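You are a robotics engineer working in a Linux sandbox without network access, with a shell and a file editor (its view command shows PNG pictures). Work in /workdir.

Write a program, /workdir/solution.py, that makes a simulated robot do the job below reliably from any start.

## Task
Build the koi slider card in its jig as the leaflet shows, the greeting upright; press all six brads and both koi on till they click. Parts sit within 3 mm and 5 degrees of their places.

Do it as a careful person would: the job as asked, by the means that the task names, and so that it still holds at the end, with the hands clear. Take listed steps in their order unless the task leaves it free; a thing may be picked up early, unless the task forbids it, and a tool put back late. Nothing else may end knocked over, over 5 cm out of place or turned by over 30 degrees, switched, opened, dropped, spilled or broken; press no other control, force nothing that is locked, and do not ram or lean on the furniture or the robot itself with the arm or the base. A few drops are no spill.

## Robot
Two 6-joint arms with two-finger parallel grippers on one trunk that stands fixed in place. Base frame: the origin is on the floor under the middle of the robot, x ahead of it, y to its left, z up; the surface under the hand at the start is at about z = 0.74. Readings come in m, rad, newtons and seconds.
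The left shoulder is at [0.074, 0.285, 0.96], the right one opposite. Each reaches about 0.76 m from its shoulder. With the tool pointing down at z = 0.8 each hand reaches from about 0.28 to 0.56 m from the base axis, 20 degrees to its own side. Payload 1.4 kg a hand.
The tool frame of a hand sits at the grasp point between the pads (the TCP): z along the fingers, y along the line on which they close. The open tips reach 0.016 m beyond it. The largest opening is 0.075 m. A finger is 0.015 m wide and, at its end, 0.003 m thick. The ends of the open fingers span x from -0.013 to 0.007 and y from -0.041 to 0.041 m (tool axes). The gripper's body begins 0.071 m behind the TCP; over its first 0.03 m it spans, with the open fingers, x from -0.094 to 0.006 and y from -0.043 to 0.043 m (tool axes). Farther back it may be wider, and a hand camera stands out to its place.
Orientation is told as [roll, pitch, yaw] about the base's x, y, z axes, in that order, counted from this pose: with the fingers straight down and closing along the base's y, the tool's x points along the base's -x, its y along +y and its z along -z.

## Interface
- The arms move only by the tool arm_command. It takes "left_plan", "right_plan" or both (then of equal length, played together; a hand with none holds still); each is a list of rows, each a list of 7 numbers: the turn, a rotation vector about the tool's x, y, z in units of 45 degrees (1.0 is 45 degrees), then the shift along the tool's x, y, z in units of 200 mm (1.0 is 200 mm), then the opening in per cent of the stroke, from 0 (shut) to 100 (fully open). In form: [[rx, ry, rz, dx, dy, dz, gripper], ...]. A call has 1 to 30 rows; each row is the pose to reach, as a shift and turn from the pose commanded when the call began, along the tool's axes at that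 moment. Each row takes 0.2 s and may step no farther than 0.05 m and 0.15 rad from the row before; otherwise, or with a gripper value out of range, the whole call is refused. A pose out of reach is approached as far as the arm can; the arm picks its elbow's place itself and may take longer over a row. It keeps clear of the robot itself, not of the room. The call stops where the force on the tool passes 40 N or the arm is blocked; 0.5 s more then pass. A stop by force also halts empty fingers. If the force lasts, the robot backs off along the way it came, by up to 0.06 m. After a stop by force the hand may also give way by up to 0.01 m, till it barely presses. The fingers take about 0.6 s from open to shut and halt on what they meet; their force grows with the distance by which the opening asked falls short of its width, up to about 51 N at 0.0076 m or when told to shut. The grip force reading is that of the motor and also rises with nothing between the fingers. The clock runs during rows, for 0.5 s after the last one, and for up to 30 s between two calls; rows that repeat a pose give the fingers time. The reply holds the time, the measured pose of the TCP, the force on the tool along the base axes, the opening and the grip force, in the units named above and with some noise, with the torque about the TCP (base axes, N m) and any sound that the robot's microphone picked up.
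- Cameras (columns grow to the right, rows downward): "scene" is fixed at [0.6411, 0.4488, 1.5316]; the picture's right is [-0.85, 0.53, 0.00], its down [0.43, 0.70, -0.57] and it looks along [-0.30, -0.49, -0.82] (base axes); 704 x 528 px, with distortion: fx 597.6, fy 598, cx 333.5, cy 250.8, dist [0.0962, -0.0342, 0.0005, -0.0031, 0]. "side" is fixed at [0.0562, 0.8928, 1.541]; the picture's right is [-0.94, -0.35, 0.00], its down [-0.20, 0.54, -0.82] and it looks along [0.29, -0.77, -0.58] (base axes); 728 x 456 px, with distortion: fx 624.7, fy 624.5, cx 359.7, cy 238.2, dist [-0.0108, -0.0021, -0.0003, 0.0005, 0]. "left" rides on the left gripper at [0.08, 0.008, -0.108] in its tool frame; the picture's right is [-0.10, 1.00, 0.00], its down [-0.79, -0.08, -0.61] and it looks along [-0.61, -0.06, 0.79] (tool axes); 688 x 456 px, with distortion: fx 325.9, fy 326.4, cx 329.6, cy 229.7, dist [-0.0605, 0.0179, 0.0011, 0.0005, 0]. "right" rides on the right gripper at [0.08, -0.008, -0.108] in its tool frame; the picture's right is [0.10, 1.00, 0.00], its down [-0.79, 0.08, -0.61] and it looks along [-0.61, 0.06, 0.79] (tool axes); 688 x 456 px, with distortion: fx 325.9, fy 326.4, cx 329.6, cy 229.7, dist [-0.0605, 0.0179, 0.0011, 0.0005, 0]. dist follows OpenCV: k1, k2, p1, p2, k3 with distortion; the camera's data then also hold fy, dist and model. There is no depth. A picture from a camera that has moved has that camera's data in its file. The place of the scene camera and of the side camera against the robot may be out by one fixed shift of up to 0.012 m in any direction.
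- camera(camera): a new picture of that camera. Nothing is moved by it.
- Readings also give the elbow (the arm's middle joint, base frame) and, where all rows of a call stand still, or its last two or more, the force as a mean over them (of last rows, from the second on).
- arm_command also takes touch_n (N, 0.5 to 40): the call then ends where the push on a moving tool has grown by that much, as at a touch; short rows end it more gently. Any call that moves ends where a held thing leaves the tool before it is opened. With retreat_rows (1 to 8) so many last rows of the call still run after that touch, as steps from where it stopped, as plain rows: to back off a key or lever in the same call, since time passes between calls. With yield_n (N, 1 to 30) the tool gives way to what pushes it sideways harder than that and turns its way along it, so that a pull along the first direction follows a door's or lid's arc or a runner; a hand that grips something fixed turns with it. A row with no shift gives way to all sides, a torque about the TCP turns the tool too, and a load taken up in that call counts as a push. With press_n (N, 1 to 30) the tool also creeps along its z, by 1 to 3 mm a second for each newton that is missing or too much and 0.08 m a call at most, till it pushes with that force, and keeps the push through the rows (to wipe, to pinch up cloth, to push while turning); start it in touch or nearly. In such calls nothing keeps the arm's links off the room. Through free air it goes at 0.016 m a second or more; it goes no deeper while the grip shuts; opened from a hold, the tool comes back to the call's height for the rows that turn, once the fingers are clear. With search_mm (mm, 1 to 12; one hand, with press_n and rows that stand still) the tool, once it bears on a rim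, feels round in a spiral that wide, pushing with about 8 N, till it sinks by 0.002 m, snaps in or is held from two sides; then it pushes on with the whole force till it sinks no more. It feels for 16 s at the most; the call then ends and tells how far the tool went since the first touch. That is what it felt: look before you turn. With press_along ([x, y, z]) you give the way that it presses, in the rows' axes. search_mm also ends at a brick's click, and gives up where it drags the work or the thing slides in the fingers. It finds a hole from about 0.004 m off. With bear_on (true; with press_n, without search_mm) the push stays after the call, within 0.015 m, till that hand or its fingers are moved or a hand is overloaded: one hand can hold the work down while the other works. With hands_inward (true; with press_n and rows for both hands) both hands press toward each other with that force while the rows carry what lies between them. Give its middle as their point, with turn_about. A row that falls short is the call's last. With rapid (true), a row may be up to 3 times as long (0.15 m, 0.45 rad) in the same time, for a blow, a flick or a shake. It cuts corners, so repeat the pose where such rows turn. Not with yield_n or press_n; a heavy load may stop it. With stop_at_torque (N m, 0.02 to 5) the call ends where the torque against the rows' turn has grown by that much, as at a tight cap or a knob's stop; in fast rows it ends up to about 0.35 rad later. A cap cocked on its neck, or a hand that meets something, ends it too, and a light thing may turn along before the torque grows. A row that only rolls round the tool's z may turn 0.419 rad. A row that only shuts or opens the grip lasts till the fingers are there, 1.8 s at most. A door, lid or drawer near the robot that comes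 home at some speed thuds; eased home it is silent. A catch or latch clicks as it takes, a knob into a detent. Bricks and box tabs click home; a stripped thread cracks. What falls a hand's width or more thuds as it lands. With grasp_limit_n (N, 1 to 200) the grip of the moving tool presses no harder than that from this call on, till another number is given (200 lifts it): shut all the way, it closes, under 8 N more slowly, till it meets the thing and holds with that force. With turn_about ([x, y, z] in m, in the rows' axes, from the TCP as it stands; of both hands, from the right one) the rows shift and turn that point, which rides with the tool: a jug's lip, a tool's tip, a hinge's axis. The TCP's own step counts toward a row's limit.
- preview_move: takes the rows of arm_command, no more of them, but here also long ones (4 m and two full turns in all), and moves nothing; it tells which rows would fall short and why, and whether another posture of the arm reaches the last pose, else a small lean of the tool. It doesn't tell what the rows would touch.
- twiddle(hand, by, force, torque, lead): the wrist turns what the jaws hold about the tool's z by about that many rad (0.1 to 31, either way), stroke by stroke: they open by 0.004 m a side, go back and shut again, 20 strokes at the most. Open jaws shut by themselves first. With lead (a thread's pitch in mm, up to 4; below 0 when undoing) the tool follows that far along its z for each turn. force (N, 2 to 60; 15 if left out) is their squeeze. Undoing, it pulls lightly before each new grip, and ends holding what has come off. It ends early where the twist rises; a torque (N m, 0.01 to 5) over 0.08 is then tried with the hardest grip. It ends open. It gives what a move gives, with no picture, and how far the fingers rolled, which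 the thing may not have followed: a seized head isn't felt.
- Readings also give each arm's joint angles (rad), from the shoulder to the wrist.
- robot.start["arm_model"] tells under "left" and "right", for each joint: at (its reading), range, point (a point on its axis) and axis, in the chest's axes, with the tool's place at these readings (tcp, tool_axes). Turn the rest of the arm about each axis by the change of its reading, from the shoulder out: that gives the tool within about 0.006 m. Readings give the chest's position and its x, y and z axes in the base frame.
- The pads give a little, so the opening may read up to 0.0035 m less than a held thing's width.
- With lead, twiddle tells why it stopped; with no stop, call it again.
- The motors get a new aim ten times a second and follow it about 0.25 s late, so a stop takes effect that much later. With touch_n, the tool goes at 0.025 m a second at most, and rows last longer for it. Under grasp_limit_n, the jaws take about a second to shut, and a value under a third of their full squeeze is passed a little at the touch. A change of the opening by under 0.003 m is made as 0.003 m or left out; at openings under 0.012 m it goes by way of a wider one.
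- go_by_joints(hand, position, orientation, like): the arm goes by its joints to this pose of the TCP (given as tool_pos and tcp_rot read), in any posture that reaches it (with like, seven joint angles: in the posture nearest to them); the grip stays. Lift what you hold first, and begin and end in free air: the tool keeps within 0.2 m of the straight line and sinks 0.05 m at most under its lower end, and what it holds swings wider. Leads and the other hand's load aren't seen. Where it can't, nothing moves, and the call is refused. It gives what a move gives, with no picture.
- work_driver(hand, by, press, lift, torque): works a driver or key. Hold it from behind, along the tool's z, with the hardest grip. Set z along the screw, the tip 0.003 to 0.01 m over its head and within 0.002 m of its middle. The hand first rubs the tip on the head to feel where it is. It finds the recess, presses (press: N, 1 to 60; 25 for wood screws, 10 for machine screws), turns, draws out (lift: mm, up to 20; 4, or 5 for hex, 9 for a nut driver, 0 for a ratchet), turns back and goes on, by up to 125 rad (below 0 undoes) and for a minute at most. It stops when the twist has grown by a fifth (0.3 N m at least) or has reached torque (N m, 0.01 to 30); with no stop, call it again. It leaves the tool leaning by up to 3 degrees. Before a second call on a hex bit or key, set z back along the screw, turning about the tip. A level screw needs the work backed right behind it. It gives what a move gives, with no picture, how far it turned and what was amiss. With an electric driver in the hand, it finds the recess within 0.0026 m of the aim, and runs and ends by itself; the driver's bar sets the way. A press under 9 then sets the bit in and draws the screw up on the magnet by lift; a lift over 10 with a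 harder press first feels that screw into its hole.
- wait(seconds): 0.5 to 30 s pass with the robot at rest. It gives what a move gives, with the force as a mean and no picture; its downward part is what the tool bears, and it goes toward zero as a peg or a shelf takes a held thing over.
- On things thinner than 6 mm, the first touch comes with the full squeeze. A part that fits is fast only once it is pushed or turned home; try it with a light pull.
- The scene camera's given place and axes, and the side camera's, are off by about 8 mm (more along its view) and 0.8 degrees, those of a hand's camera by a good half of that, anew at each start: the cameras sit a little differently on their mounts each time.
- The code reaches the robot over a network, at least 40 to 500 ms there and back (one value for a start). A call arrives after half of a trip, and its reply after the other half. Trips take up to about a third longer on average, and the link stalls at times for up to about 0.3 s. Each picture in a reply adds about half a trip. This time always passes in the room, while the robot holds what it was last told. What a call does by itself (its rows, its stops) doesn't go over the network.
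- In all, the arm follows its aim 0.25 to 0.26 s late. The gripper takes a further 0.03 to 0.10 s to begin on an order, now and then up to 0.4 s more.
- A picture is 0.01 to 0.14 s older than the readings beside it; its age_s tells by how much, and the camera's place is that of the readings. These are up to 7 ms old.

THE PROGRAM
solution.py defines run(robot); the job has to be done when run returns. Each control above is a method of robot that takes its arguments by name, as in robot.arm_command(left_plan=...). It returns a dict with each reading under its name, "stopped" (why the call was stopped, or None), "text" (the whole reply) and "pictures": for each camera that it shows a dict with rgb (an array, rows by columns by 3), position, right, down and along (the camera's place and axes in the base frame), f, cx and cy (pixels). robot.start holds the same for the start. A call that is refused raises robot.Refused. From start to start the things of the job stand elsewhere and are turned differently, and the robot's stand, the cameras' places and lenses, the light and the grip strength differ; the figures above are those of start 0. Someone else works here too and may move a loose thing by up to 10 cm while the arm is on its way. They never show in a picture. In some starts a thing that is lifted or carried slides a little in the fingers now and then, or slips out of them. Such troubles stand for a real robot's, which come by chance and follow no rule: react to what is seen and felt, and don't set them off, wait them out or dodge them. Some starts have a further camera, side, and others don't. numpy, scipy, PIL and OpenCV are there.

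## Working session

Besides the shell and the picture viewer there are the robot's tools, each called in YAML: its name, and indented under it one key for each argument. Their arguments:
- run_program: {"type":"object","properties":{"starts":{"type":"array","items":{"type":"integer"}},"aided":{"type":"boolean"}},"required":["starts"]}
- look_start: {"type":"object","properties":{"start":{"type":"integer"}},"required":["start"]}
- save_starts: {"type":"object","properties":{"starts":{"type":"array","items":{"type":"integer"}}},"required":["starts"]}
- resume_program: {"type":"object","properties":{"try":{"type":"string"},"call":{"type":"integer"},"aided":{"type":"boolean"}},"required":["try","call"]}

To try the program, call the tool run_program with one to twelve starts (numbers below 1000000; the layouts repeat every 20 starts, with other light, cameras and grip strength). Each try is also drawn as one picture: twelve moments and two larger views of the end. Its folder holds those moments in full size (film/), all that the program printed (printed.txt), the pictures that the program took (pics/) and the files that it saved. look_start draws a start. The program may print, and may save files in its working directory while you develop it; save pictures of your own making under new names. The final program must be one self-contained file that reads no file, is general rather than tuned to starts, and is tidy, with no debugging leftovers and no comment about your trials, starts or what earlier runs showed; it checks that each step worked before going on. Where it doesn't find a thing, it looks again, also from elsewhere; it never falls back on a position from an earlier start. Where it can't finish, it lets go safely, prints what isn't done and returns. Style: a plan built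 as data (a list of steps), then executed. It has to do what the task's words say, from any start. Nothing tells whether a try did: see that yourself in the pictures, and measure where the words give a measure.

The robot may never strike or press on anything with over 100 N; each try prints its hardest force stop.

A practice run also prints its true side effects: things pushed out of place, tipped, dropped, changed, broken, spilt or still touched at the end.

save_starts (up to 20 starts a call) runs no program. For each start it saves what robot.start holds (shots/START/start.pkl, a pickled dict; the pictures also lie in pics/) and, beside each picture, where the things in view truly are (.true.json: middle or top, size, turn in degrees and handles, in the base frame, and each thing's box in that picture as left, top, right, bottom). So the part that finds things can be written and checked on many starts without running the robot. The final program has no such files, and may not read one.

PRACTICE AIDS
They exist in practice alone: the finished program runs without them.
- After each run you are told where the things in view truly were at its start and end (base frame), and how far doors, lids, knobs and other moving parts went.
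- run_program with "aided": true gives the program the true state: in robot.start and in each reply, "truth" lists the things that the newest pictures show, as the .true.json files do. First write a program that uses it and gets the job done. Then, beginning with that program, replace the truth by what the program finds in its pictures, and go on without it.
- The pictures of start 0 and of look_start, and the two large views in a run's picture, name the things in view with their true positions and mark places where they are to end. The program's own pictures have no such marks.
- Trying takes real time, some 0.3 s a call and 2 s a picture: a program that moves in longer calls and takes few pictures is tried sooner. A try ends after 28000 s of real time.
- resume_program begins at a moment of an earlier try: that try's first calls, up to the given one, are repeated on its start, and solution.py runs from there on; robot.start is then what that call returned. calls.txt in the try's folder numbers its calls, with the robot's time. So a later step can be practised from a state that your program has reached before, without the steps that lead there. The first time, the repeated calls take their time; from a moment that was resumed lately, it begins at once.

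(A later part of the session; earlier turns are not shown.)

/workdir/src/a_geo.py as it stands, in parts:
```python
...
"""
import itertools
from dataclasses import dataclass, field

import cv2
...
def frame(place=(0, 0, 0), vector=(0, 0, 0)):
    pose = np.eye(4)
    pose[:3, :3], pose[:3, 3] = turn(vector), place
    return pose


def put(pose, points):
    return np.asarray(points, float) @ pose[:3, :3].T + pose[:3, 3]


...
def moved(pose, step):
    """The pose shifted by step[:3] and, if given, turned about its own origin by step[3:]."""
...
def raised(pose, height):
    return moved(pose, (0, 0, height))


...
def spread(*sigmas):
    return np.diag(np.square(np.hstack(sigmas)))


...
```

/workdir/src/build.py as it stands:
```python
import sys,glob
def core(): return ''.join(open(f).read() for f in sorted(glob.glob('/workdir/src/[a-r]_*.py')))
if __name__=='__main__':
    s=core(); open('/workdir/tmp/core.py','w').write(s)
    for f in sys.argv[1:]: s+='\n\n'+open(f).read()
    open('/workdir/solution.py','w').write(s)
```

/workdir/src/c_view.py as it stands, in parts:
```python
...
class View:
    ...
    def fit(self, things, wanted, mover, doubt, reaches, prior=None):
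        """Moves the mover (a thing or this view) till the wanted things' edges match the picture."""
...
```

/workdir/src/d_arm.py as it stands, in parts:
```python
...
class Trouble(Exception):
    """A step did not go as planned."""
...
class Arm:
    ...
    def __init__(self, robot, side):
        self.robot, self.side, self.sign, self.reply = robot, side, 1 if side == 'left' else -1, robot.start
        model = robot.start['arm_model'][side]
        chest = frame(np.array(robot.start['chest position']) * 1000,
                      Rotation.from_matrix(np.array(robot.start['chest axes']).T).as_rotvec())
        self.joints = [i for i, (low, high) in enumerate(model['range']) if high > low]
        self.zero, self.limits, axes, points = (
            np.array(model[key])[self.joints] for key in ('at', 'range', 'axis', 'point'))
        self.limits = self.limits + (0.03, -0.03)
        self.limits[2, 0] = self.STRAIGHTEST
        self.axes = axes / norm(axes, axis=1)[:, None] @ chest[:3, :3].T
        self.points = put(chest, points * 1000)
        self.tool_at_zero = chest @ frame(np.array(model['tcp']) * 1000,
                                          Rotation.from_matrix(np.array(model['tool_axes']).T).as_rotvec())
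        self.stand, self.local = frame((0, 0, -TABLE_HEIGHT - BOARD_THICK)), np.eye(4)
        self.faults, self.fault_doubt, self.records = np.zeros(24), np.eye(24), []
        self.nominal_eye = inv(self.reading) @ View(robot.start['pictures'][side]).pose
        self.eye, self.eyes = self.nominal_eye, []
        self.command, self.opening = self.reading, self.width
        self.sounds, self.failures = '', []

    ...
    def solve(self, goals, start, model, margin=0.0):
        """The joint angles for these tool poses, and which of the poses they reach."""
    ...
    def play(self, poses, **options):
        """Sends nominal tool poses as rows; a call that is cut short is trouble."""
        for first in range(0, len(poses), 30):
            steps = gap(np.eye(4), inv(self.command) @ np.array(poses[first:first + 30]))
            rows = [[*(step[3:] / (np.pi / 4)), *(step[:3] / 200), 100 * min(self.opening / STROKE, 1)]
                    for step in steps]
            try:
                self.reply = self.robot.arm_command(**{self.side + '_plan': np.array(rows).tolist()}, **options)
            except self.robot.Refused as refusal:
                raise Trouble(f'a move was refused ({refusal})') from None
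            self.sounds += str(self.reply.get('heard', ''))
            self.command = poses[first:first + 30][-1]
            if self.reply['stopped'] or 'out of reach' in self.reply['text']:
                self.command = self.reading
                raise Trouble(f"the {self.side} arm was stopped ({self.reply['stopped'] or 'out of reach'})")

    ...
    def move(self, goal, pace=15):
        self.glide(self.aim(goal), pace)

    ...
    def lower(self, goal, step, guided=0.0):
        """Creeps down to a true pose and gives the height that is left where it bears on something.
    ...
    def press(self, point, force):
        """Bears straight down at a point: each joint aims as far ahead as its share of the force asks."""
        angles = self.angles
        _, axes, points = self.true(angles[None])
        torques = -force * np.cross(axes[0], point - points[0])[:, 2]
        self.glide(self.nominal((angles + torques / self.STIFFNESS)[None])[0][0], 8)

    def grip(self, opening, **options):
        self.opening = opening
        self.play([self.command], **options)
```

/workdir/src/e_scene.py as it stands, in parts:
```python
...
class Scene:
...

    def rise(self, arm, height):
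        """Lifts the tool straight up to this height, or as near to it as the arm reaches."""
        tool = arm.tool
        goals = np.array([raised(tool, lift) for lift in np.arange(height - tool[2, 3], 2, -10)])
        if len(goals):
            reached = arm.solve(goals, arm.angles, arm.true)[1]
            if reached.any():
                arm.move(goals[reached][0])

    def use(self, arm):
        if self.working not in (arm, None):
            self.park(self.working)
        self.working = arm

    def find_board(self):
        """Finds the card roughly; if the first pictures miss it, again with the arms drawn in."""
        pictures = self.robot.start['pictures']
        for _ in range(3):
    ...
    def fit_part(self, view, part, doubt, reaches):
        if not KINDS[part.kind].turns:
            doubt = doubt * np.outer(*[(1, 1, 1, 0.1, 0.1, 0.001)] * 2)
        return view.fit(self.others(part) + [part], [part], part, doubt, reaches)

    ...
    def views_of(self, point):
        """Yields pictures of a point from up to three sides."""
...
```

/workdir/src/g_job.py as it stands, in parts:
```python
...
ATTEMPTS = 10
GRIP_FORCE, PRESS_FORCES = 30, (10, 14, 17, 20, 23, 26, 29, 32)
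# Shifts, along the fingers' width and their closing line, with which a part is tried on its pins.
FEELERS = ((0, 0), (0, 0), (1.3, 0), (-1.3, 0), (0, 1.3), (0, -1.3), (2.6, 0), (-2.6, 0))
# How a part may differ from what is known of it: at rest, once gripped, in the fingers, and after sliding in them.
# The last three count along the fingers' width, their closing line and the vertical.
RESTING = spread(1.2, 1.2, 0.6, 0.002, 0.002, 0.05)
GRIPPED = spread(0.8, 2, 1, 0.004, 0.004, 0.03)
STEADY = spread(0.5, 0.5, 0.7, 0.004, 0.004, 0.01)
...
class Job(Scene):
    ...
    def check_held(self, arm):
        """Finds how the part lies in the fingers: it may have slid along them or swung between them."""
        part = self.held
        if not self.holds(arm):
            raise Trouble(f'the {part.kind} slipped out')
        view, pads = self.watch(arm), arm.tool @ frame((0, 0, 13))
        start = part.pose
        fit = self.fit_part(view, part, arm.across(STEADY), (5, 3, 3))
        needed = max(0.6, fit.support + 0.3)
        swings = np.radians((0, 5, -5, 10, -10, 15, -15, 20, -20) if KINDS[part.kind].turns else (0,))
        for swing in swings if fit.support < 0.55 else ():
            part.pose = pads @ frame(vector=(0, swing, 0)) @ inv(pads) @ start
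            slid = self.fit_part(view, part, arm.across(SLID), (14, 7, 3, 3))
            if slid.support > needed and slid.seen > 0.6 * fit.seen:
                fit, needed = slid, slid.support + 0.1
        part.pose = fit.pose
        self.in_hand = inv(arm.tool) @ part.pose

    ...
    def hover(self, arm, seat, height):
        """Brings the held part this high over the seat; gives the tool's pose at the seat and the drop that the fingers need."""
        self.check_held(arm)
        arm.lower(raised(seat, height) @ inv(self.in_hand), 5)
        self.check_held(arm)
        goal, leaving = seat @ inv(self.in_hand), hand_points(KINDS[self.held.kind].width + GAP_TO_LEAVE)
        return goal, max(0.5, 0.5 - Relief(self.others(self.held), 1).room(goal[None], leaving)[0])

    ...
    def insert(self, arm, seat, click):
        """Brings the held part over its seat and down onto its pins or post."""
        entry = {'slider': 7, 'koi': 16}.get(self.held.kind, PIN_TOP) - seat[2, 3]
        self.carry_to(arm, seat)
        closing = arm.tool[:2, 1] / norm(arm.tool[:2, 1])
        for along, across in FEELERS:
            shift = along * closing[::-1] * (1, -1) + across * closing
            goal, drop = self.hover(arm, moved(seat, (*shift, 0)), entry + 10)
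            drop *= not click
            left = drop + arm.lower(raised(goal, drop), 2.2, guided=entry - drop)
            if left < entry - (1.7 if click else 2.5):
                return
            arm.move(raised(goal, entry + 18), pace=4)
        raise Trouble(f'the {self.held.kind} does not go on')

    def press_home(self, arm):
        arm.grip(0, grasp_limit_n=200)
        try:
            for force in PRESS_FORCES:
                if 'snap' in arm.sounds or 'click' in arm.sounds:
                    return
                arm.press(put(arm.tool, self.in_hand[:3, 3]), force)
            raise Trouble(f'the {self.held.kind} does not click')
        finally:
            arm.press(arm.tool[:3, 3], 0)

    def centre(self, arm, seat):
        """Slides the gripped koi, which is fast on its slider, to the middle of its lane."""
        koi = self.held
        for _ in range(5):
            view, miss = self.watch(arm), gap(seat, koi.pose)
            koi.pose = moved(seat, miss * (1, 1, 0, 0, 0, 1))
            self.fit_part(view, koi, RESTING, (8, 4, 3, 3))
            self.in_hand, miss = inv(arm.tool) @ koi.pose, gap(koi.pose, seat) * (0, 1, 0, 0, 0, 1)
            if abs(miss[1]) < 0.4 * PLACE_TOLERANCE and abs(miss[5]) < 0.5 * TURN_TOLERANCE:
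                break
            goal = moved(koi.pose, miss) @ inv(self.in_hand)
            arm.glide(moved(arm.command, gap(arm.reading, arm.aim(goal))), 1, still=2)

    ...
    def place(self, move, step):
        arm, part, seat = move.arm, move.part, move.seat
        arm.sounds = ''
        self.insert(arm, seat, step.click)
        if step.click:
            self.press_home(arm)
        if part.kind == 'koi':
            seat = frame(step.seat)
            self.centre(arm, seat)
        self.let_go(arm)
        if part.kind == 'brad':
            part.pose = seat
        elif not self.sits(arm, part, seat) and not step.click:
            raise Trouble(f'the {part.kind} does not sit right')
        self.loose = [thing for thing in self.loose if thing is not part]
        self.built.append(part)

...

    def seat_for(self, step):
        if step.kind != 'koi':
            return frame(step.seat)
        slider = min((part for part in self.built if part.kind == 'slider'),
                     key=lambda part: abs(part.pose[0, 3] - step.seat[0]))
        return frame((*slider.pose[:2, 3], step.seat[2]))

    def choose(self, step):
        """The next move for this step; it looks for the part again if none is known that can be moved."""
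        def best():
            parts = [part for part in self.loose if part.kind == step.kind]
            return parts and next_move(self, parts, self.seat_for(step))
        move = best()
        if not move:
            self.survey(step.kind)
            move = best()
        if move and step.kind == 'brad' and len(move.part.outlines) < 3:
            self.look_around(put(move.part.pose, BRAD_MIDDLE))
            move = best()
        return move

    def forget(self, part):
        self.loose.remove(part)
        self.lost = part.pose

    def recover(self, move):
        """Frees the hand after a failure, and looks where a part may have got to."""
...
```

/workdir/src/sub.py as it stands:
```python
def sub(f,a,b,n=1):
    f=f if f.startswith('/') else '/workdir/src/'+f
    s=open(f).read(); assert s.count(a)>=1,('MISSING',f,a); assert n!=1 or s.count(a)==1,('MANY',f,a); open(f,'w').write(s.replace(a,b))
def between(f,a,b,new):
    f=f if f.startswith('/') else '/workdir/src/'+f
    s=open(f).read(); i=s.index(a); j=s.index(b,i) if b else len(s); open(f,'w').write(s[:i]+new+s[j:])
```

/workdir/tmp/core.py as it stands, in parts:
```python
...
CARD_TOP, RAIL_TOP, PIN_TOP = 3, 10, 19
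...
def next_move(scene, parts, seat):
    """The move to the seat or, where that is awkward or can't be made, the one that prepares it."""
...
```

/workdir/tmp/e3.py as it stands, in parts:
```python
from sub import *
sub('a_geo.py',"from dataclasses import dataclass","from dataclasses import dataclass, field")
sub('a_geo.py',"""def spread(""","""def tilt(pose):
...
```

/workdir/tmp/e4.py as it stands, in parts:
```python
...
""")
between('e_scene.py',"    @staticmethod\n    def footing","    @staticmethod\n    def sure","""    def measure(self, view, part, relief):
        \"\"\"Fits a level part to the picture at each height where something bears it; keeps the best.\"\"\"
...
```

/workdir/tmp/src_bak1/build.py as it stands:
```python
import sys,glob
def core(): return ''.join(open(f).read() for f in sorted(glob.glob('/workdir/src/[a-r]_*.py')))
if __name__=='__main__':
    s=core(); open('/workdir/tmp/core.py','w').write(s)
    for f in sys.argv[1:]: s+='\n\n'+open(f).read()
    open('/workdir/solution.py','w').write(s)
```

```bash
cd /workdir/src; cat sub.py; cat > ../tmp/e1.py <<'E'
from sub import *
sub('d_arm.py',"""        self.command, self.opening = self.reading, self.width
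""","""        self.command, self.adrift, self.opening = self.reading, False, self.width
""")
sub('d_arm.py',"""                self.command = self.reading
                raise""","""                self.command, self.adrift = self.reading, True
                raise""")
between('e_scene.py',"    def rise(self, arm, height):","    def use(self, arm):",'''    def rise(self, arm, height):
        """Lifts the tool straight up to this height, or as near to it as the arm reaches.

        After a stop the robot's aim is known only once the hand hangs free again.
        """
        tool = arm.tool
        goals = np.array([raised(tool, lift) for lift in np.arange(height - tool[2, 3], 2, -10)])
        if len(goals):
            reached = arm.solve(goals, arm.angles, arm.true)[1]
            if reached.any():
                arm.move(goals[reached][0])
        if arm.adrift:
            arm.play([arm.command] * 3)
            arm.command, arm.adrift = arm.reading, False
            self.rise(arm, height)

''')
sub('g_job.py',"FEELERS = ((0, 0), (0, 0), (1.3, 0), (-1.3, 0), (0, 1.3), (0, -1.3), (2.6, 0), (-2.6, 0))",
"FEELERS = ((0, 0), (0, 0), (1.4, 0), (-1.4, 0), (0, 1.4), (0, -1.4), (2.8, 0), (-2.8, 0), (4.2, 0), (-4.2, 0))")
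between('g_job.py',"        closing = arm.tool[:2, 1]","            arm.move(raised(goal, entry + 18)","""        for along, across in FEELERS:
            goal, drop = self.hover(arm, moved(seat, arm.heading @ (along, across, 0)), entry + 10)
            drop *= not click
            if arm.lower(raised(goal, drop), 2.2, guided=entry - drop) < max(entry / 2 - drop, 1):
                return
""")
sub('g_job.py',"PRESS_FORCES = 30, (10, 14, 17, 20, 23, 26, 29, 32)","PRESS_FORCES = 30, (10, 14, 17, 20, 23, 26, 29)")
between('g_job.py',"    def press_home(self, arm):","    def centre(",'''    def press_home(self, arm):
        """Presses harder and harder till the click is heard; an arm that is blocked has pressed all it can."""
        arm.grip(0, grasp_limit_n=200)
        with suppress(Trouble):
            for force in PRESS_FORCES:
                if not arm.clicked:
                    arm.press(put(arm.tool, self.in_hand[:3, 3]), force)
        arm.press(arm.tool[:3, 3], 0)
        if not arm.clicked:
            raise Trouble(f'the {self.held.kind} does not click')

''')
sub('g_job.py',"        arm.sounds = ''\n","        arm.clicked = False\n")
sub('d_arm.py',"self.sounds, self.failures = '', []","self.clicked, self.failures = False, []")
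sub('d_arm.py',"            self.sounds += str(self.reply.get('heard', ''))\n","            self.clicked |= any(sound in str(self.reply.get('heard')) for sound in ('snap', 'click'))\n")
sub('a_geo.py',"import itertools\n","import itertools\nfrom contextlib import suppress\n")
sub('g_job.py',"fit.support < 0.55 else ()","fit.support < 0.48 else ()")
between('g_job.py',"    def seat_for(self, step):","        move = best()\n        if not move:",'''    def seat_for(self, step):
        """Where the step's part belongs; for a koi that is over its slider, wherever that is in its lane."""
        if step.kind != 'koi':
            return frame(step.seat)
        slider = min((part for part in self.built if part.kind == 'slider'),
                     key=lambda part: abs(part.pose[0, 3] - step.seat[0]))
        start, places = slider.pose, []
        for view in self.views_of(put(start, (0, 0, 10))):
            fits = []
            for y in np.arange(-20, 21, 5):
                slider.pose = frame((step.seat[0], y, CARD_TOP))
                fits.append(self.fit_part(view, slider, IN_LANE, (5, 3, 3)))
            fit, slider.pose = max(fits, key=lambda fit: fit.support * fit.seen / (fit.seen + 5)), start
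            if fit.seen >= 10 and fit.support > 0.6:
                places.append(fit.pose[:2, 3])
        if places:
            slider.pose = frame((*np.median(places, 0), CARD_TOP))
        return frame((*slider.pose[:2, 3], step.seat[2]))

    def choose(self, step):
        """The next move for this step; it looks for the part again if none is known that can be moved."""
        def best():
            parts = [part for part in self.loose if part.kind == step.kind]
            return parts and next_move(self, parts, seat)
        seat = self.seat_for(step)
''')
sub('g_job.py',"""# How a part may differ from what is known of it: at rest, once gripped, in the fingers, and after sliding in them.
# The last three count along the fingers' width, their closing line and the vertical.
RESTING = spread(1.2, 1.2, 0.6, 0.002, 0.002, 0.05)
""","""# How a part may differ from what is known of it: at rest, in a lane, once gripped, in the fingers, and after
# sliding in them. The last three count along the fingers' width, their closing line and the vertical.
RESTING = spread(1.2, 1.2, 0.6, 0.002, 0.002, 0.05)
IN_LANE = spread(0.7, 4, 0.2, 0.002, 0.002, 0.05)
""")
E
PYTHONPATH=. python3 ../tmp/e1.py; cat c_view.py
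```

```text
def sub(f,a,b,n=1):
    f=f if f.startswith('/') else '/workdir/src/'+f
    s=open(f).read(); assert s.count(a)>=1,('MISSING',f,a); assert n!=1 or s.count(a)==1,('MANY',f,a); open(f,'w').write(s.replace(a,b))
def between(f,a,b,new):
    f=f if f.startswith('/') else '/workdir/src/'+f
    s=open(f).read(); i=s.index(a); j=s.index(b,i) if b else len(s); open(f,'w').write(s[:i]+new+s[j:])

# ---------------------------------------------------------------- pictures

def colour_gap(a, b):
    """How far apart two colours are, squared; brightness counts for less than hue."""
    d = np.log(a + 12) - np.log(b + 12)
    mean = d.mean(-1)
    return ((d - mean[..., None]) ** 2).sum(-1) / 0.16 ** 2 + (mean / 0.5) ** 2


def warmth(colours):
    """Gold mirrors its surroundings and lies in its own shadow: only this ratio sets it off."""
    return np.log((colours[..., 0] + 4) / (colours[..., 2] + 4))


def stencil(solids, names, yaw, grain, half):
    """A turned shape from above: each cell holds the number of its colour among the names."""
    cells = np.zeros((2 * half + 1,) * 2, np.uint8)
    for corners, colour in sorted(solids, key=lambda solid: solid[0][:, 2].max()):
        if colour in names:
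            flat = (put(frame(vector=(0, 0, yaw)), corners)[:, :2] / grain + half) * 16
            cv2.fillConvexPoly(cells, cv2.convexHull(flat.astype(np.int32)), names.index(colour) + 1, shift=4)
    return cells


@dataclass
class Fit:
    pose: np.ndarray
    information: np.ndarray
    seen: int
    support: float


class View:
    """A picture, freed of distortion, with its camera's pose in the board's frame."""
    MARGIN, NEAR = 20, 15
    INDEPENDENT = 50             # neighbouring edge points err alike: no more than so many count

    def __init__(self, picture):
        self.focal = np.array([picture['f'], picture.get('fy', picture['f'])])
        self.centre = np.array([picture['cx'], picture['cy']]) + self.MARGIN
        lens = np.diag([*self.focal, 1.0])
        ideal = lens.copy()
        lens[:2, 2], ideal[:2, 2] = self.centre - self.MARGIN, self.centre
        rows, columns = picture['rgb'].shape[:2]
        u, v = cv2.initUndistortRectifyMap(
            lens, np.array(picture.get('dist', [0] * 5), float), None, ideal,
            (columns + 2 * self.MARGIN, rows + 2 * self.MARGIN), cv2.CV_32FC1)
        smooth = cv2.GaussianBlur(picture['rgb'].astype(np.float32), (0, 0), 0.7)
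        self.image = cv2.remap(smooth, u, v, cv2.INTER_CUBIC, borderMode=cv2.BORDER_REPLICATE).clip(0)
        self.hidden = (u < 1) | (v < 1) | (u > columns - 2) | (v > rows - 2)
        self.pose = frame(np.array(picture['position']) * 1000, Rotation.from_matrix(
            np.array([picture['right'], picture['down'], picture['along']]).T).as_rotvec())

    def pixels(self, local):
        return local[..., :2] / np.maximum(local[..., 2:], 1) * self.focal + self.centre

    def project(self, points):
        return self.pixels(put(inv(self.pose), points))

    def sample(self, layer, pixels, mode=cv2.INTER_NEAREST):
        pixels = pixels.astype(np.float32)
        return cv2.remap(layer, pixels[..., 0], pixels[..., 1], mode, borderMode=cv2.BORDER_REPLICATE)

    def outline(self, local):
        """The corners on the outline of a convex solid, all in the camera's frame."""
        front = local[:, 2] > self.NEAR
        if not front.any():
            return local[:0]
        if not front.all():
            a, b = local[front][:, None], local[~front][None]
            cut = a + (b - a) * (a[..., 2:] - self.NEAR) / (a[..., 2:] - b[..., 2:])
            local = np.vstack([local[front], cut.reshape(-1, 3)])
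        return local[cv2.convexHull(self.pixels(local).astype(np.float32), returnPoints=False)[:, 0]]

    def draw(self, things):
        """The number of the solid that each pixel should show, and these solids, lowest first."""
        solids = [(put(thing.pose, corners), colour, thing)
                  for thing in things for corners, colour in thing.solids]
        solids.sort(key=lambda solid: solid[0][:, 2].max())
        numbers, drawn, to_camera = np.zeros(self.hidden.shape, np.uint8), [], inv(self.pose)
        for corners, colour, thing in solids:
            outline = self.outline(put(to_camera, corners))
            if len(outline) > 2:
                drawn.append((outline, colour, thing))
                cv2.fillConvexPoly(numbers, (self.pixels(outline) * 16).astype(np.int32), len(drawn), shift=4)
        colours = np.array([COLOURS['any']] + [COLOURS[solid[1]] for solid in drawn], np.float32)
        return numbers, drawn, colours

    def hide(self, thing):
        self.hidden |= cv2.dilate(self.draw([thing])[0], np.ones((5, 5))) > 0

    def balance(self, things):
        """Scales the colours so that the board has its known colour."""
        numbers, _, colours = self.draw(things)
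        wood = (colours == COLOURS['wood']).all(1)[numbers] & ~self.hidden
        if wood.sum() > 3000:
            self.image *= np.float32(COLOURS['wood']) / np.median(self.image[wood], 0)

    def edges(self, things, wanted):
        """Points on the visible outlines of the wanted things, their normals and the colours within and without."""
        numbers, drawn, colours = self.draw(things)
        points, normals, own = [np.zeros((0, 3))], [np.zeros((0, 2))], []
        for number, (a, _, thing) in enumerate(drawn, 1):
            if thing in wanted:
                b = np.roll(a, -1, 0)
                length = norm(b - a, axis=1)
                counts = length / np.clip(length / 8, 1 if len(wanted) == 1 else 2, 5)
                ends = np.cumsum(counts)
                at = np.arange(0.5, ends[-1])
                k = np.searchsorted(ends, at)
                points.append(b[k] - (b - a)[k] * ((ends[k] - at) / counts[k])[:, None])
                along = (self.pixels(b) - self.pixels(a))[k]
                normals.append(along[:, ::-1] * (1, -1) / norm(along, axis=1)[:, None])
                own += [number] * len(k)
        points, normals, own = np.vstack(points), np.vstack(normals), np.array(own, int)
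        if not len(own):
            return points, normals, points, points
        probes = self.pixels(points)[:, None] + normals[:, None] * np.array([-3, -1.5, 2, 3.5])[:, None]
        there = self.sample(numbers, probes)
        inner, outer = colours[own], colours[there[:, 2]]
        plain = there[:, 2] == there[:, 3]
        keep = ((there[:, 0] == own) & (there[:, 1] == own) & (there[:, 2:].max(1) < own)
                & (plain | (len(wanted) == 1)) & (colour_gap(inner, outer) > 1.5) & (norm(points, axis=1) < 520)
                & ~self.sample(self.hidden.view(np.uint8), probes).any(1))
        outer[~plain] = COLOURS['any']
        return put(self.pose, points[keep]), normals[keep], inner[keep], outer[keep]

    def seek(self, pixels, normals, inner, outer, reach):
        """How far along its normal each edge lies in the picture; nan where there is none."""
        along = np.arange(-reach - 3, reach + 3.01, 0.5)
        profile = self.sample(self.image, pixels[:, None] + normals[:, None] * along[:, None],
                              cv2.INTER_CUBIC).clip(0)
        unit = inner / norm(inner, axis=1)[:, None]
        hue = outer - unit * (outer * unit).sum(1)[:, None]
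        by_hue = (norm(hue, axis=1) > 25) & (np.minimum(inner.sum(1), outer.sum(1)) > 200)
        shadowed = profile[:, abs(along - 1) < 3].sum(2).min(1) < 0.55 * np.minimum(inner.sum(1), outer.sum(1))
        hue -= 0.2 * unit * (norm(hue, axis=1) * shadowed)[:, None]
        way = np.where(by_hue[:, None], hue, outer - inner)
        change, along = (profile[:, 2:] - profile[:, :-2])[:, 4:-4], along[5:-5]
        known = [(side != COLOURS['any']).any(1)[:, None] for side in (inner, outer)]
        slope = np.where(known[0] & known[1], np.einsum('ijk,ik->ij', change, way / (norm(way, axis=1)[:, None] + 1e-6)),
                         norm(change, axis=2))
        unlike = (colour_gap(profile[:, :-10], inner[:, None]) * known[0]
                  + colour_gap(profile[:, 10:], outer[:, None]) * known[1])
        gold = (inner == COLOURS['gold']).all(1)
        warm = warmth(profile[gold]).clip(None, 1.45)
        slope[gold] = 60 * (warm[:, :-2] - warm[:, 2:])[:, 4:-4]
        unlike[gold] = 40 * ((1.1 - warm[:, :-10]).clip(0) ** 2 + (warm[:, 10:] - 0.9).clip(0) ** 2)
        score = slope * np.exp(-0.15 * unlike - 0.5 * (along / reach) ** 2)
        peak = (slope[:, 1:-1] >= slope[:, :-2]) & (slope[:, 1:-1] > slope[:, 2:])
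        k, i = (score[:, 1:-1] * peak).argmax(1) + 1, np.arange(len(pixels))
        before, at, after = slope[i, k - 1], slope[i, k], slope[i, k + 1]
        offset = along[k] + 0.25 * (before - after) / np.minimum(before - 2 * at + after, -1e-6)
        return np.where(peak[i, k - 1] & (score[i, k] > 2), offset, np.nan)

    def fit(self, things, wanted, mover, doubt, reaches, prior=None):
        """Moves the mover (a thing or this view) till the wanted things' edges match the picture."""
        prior = mover.pose if prior is None else prior
        weight, sign = inv(doubt), -1 if mover is self else 1
        fit = Fit(mover.pose, np.zeros((6, 6)), 0, 0.0)
        for reach in reaches:
            points, normals, inner, outer = self.edges(things, wanted)
            if len(points) < 6:
                return Fit(mover.pose, np.zeros((6, 6)), len(points), 0.0)
            pixels = self.project(points)
            offset = self.seek(pixels, normals, inner, outer, reach)
            found = ~np.isnan(offset)
            normals, goal = normals[found], (pixels + normals * offset[:, None])[found]
            own = put(inv(mover.pose), points[found])
            for scale in np.geomspace(reach / 2, max(reach / 6, 0.5), 5):
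                where = points[found] if mover is self else put(mover.pose, own)
                local = put(inv(self.pose), where)
                error = ((self.pixels(local) - goal) * normals).sum(1)
                flat = normals * self.focal / local[:, 2:]
                slope = np.c_[flat, -(flat * local[:, :2]).sum(1) / local[:, 2]] @ self.pose[:3, :3].T
                slope = sign * np.c_[slope, np.cross(where - mover.pose[:3, 3], slope)]
                trust = 1 / (1 + (error / scale) ** 2) / (2 * scale) ** 2 / (1 + len(error) / self.INDEPENDENT)
                # Blur may swell or shrink an outline as a whole; that tells nothing of the pose.
                weighted = (slope - trust @ slope / (trust.sum() + 3)).T * trust
                information = weighted @ slope
                step = np.linalg.solve(information + weight, weight @ gap(mover.pose, prior) - weighted @ error)
                mover.pose = moved(mover.pose, step)
            fit = Fit(mover.pose, information, len(points), (np.abs(error) < 1.2).sum() / len(points))
        return fit

    def brads(self, known):
        """Yields each patch of gold that is the size of a brad and none of the known things: its place and outline."""
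        gold = cv2.morphologyEx(np.uint8(warmth(self.image) > 1), cv2.MORPH_OPEN, np.ones((3, 3)))
        numbers, drawn, _ = self.draw(known)
        explained = np.array([False] + [thing.kind in ('brad', 'koi') for _, _, thing in drawn])[numbers]
        rim = cv2.morphologyEx(np.uint8(numbers > 0), cv2.MORPH_GRADIENT, np.ones((7, 7)))
        _, _, sizes, middles = cv2.connectedComponentsWithStats(gold)
        for middle in middles[1:][sizes[1:, 4] > 40]:
            ray = self.pose[:3, :3] @ (*(middle - self.centre) / self.focal, 1)
            depth = -self.pose[2, 3] / ray[2]
            if 50 < depth < 400 and not explained[int(middle[1]), int(middle[0])]:
                outline = self.tangents(middle, depth / self.focal[0], rim)
                if outline:
                    yield self.pose[:3, 3] + depth * ray, outline

    def tangents(self, middle, grain, rim):
        """Planes that touch the patch of gold round this pixel: their normals, offsets and weights; or None.

        Those on the board's rim count for little, as it may cut the patch off.
        """
        grid = np.arange(-14, 14.1, 0.2)
        pixels = middle + np.stack(np.meshgrid(grid, grid), -1) / grain
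        gold = warmth(self.sample(self.image, pixels, cv2.INTER_CUBIC).clip(0)) > 1
        labels = cv2.connectedComponents(np.uint8(gold))[1]
        blob = gold & (labels == np.bincount(labels[45:-45, 45:-45].ravel(), gold[45:-45, 45:-45].ravel()).argmax())
        unclear = self.sample(self.hidden.view(np.uint8), pixels) > 0
        unclear[[0, -1]] = unclear[:, [0, -1]] = True
        if not 80 < blob.sum() * 0.2 ** 2 < 380 or unclear[cv2.dilate(np.uint8(blob), np.ones((7, 7))) > 0].any():
            return None
        ways = ring(1)
        touches = pixels[blob][(pixels[blob] @ ways.T).argmax(0)]
        normals = np.c_[ways, -((touches - self.centre) / self.focal * ways).sum(1)] @ self.pose[:3, :3].T
        normals /= norm(normals, axis=1)[:, None]
        own = 0.7 * grain + 3.0 * self.sample(rim, touches[None])[0]
        doubt = np.diag(own ** 2) + 0.5 ** 2 * normals @ normals.T + grain ** 2
        return normals, normals @ self.pose[:3, 3], inv(np.linalg.cholesky(doubt))

    def reading_way(self, pose):
        """Above 0 if the gaps between the banner's words lie as this pose has it, below 0 if the other way round."""
        ys = np.arange(-60, 60.1, 0.5)
        pixels = self.project(put(pose, np.stack(np.broadcast_arrays(np.linspace(-3, 3, 13), ys[:, None], 3), -1)))
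        if self.sample(self.hidden.view(np.uint8), pixels).any():
            return 0.0
        light = np.log(self.sample(self.image, pixels, cv2.INTER_LINEAR).mean((1, 2)) + 1)
        spaces = np.convolve(light, np.ones(7) / 7, 'same') - np.convolve(light, np.ones(25) / 25, 'same')
        places = np.multiply.outer((1, -1), WORD_GAPS)[:, None] + np.arange(-4, 4.1, 0.5)[:, None]
        forward, backward = np.interp(places, ys, spaces).mean(2).max(1)
        return forward - backward

    def plan_view(self, area, height, grain):
        """A grid on a level plane: its x and y, its pixels, their colours and which are in sight."""
        xs, ys = (np.arange(low, high, grain) for low, high in area)
        pixels = self.project(np.stack(np.broadcast_arrays(xs, ys[:, None], height), -1))
        return (xs, ys, pixels, self.sample(self.image, pixels, cv2.INTER_LINEAR),
                self.sample(self.hidden.view(np.uint8), pixels) == 0)

    def find_card(self, area, yaws):
        """How well and where the bare card matches best, whatever the light."""
        def hues(colours):
            logs = np.log(np.float32(colours) + 12)
            return logs - 0.7 * logs.mean(-1, keepdims=True)
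        xs, ys, _, seen, visible = self.plan_view(area, CARD_TOP, 3)
        seen[~visible] = np.median(seen[visible], 0) if visible.any() else 0
        names, half, hits = ['white', 'mint', 'teal', 'blue', 'amber'], 42, []
        palette = hues([COLOURS[name] for name in ['wood'] + names])
        for yaw in yaws:
            score = cv2.matchTemplate(hues(seen), palette[stencil(card(), names, yaw, 3, half)], cv2.TM_CCOEFF_NORMED)
            _, best, _, (i, j) = cv2.minMaxLoc(score * visible[half:-half, half:-half])
            hits.append((best, frame((xs[i + half], ys[j + half], 0), (0, 0, yaw))))
        return max(hits, key=lambda hit: hit[0])

    def spot(self, solids, known, height, area, yaws, grain):
        """Poses at which a level shape explains the picture better than the known things, best first."""
        corners = np.vstack([corners for corners, _ in solids])
        xs, ys, pixels, seen, visible = self.plan_view(area, height + corners[:, 2].mean(), grain)
        numbers, _, colours = self.draw(known)
        expected = colours[self.sample(numbers, pixels)]
        unexplained = np.minimum(colour_gap(seen, expected), 8)
        names = list(dict.fromkeys(colour for _, colour in solids if colour not in ('any', 'shade', 'peach')))
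        evidence = []
        for colour in np.float32([COLOURS[name] for name in names]):
            gain = unexplained - np.minimum(colour_gap(seen, colour), 8)
            evidence.append(np.clip(gain / np.clip(colour_gap(expected, colour), 1.5, 5), -1, 1) * visible)
        half, scores = int((norm(corners[:, :2], axis=1).max() + 8) / grain), []
        for yaw in yaws:
            shape = stencil(solids, names, yaw, grain, half)
            inner, outer = (cv2.dilate(shape, np.ones((2 * int(mm / grain) + 1,) * 2)) > 0 for mm in (3, 7))
            around = np.float32(outer & ~inner)
            score = -cv2.filter2D(evidence[0].clip(0), -1, around / around.sum())
            for number, layer in enumerate(evidence, 1):
                score += cv2.filter2D(layer, -1, np.float32(shape == number) / np.count_nonzero(shape))
            scores.append(score)
        best, which = np.max(scores, 0), np.argmax(scores, 0)
        peaks = np.argwhere((best == cv2.dilate(best, np.ones((int(14 / grain),) * 2))) & (best > 0.25))
        return [frame((xs[i], ys[j], height), (0, 0, yaws[which[j, i]]))
                for j, i in sorted(peaks, key=lambda peak: -best[tuple(peak)])[:10]]
```

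```bash
cd /workdir/src; python3 build.py ../tmp/dev.py ../tmp/x_job.py; python3 -c "import ast;ast.parse(open('/workdir/solution.py').read())"; grep -n "sounds" /workdir/solution.py; sed -i 's/    for a in S.arms: a.sign=.*/    pass/' ../tmp/x_job.py; python3 build.py ../tmp/dev.py ../tmp/x_job.py
```

```text
(no output)
```

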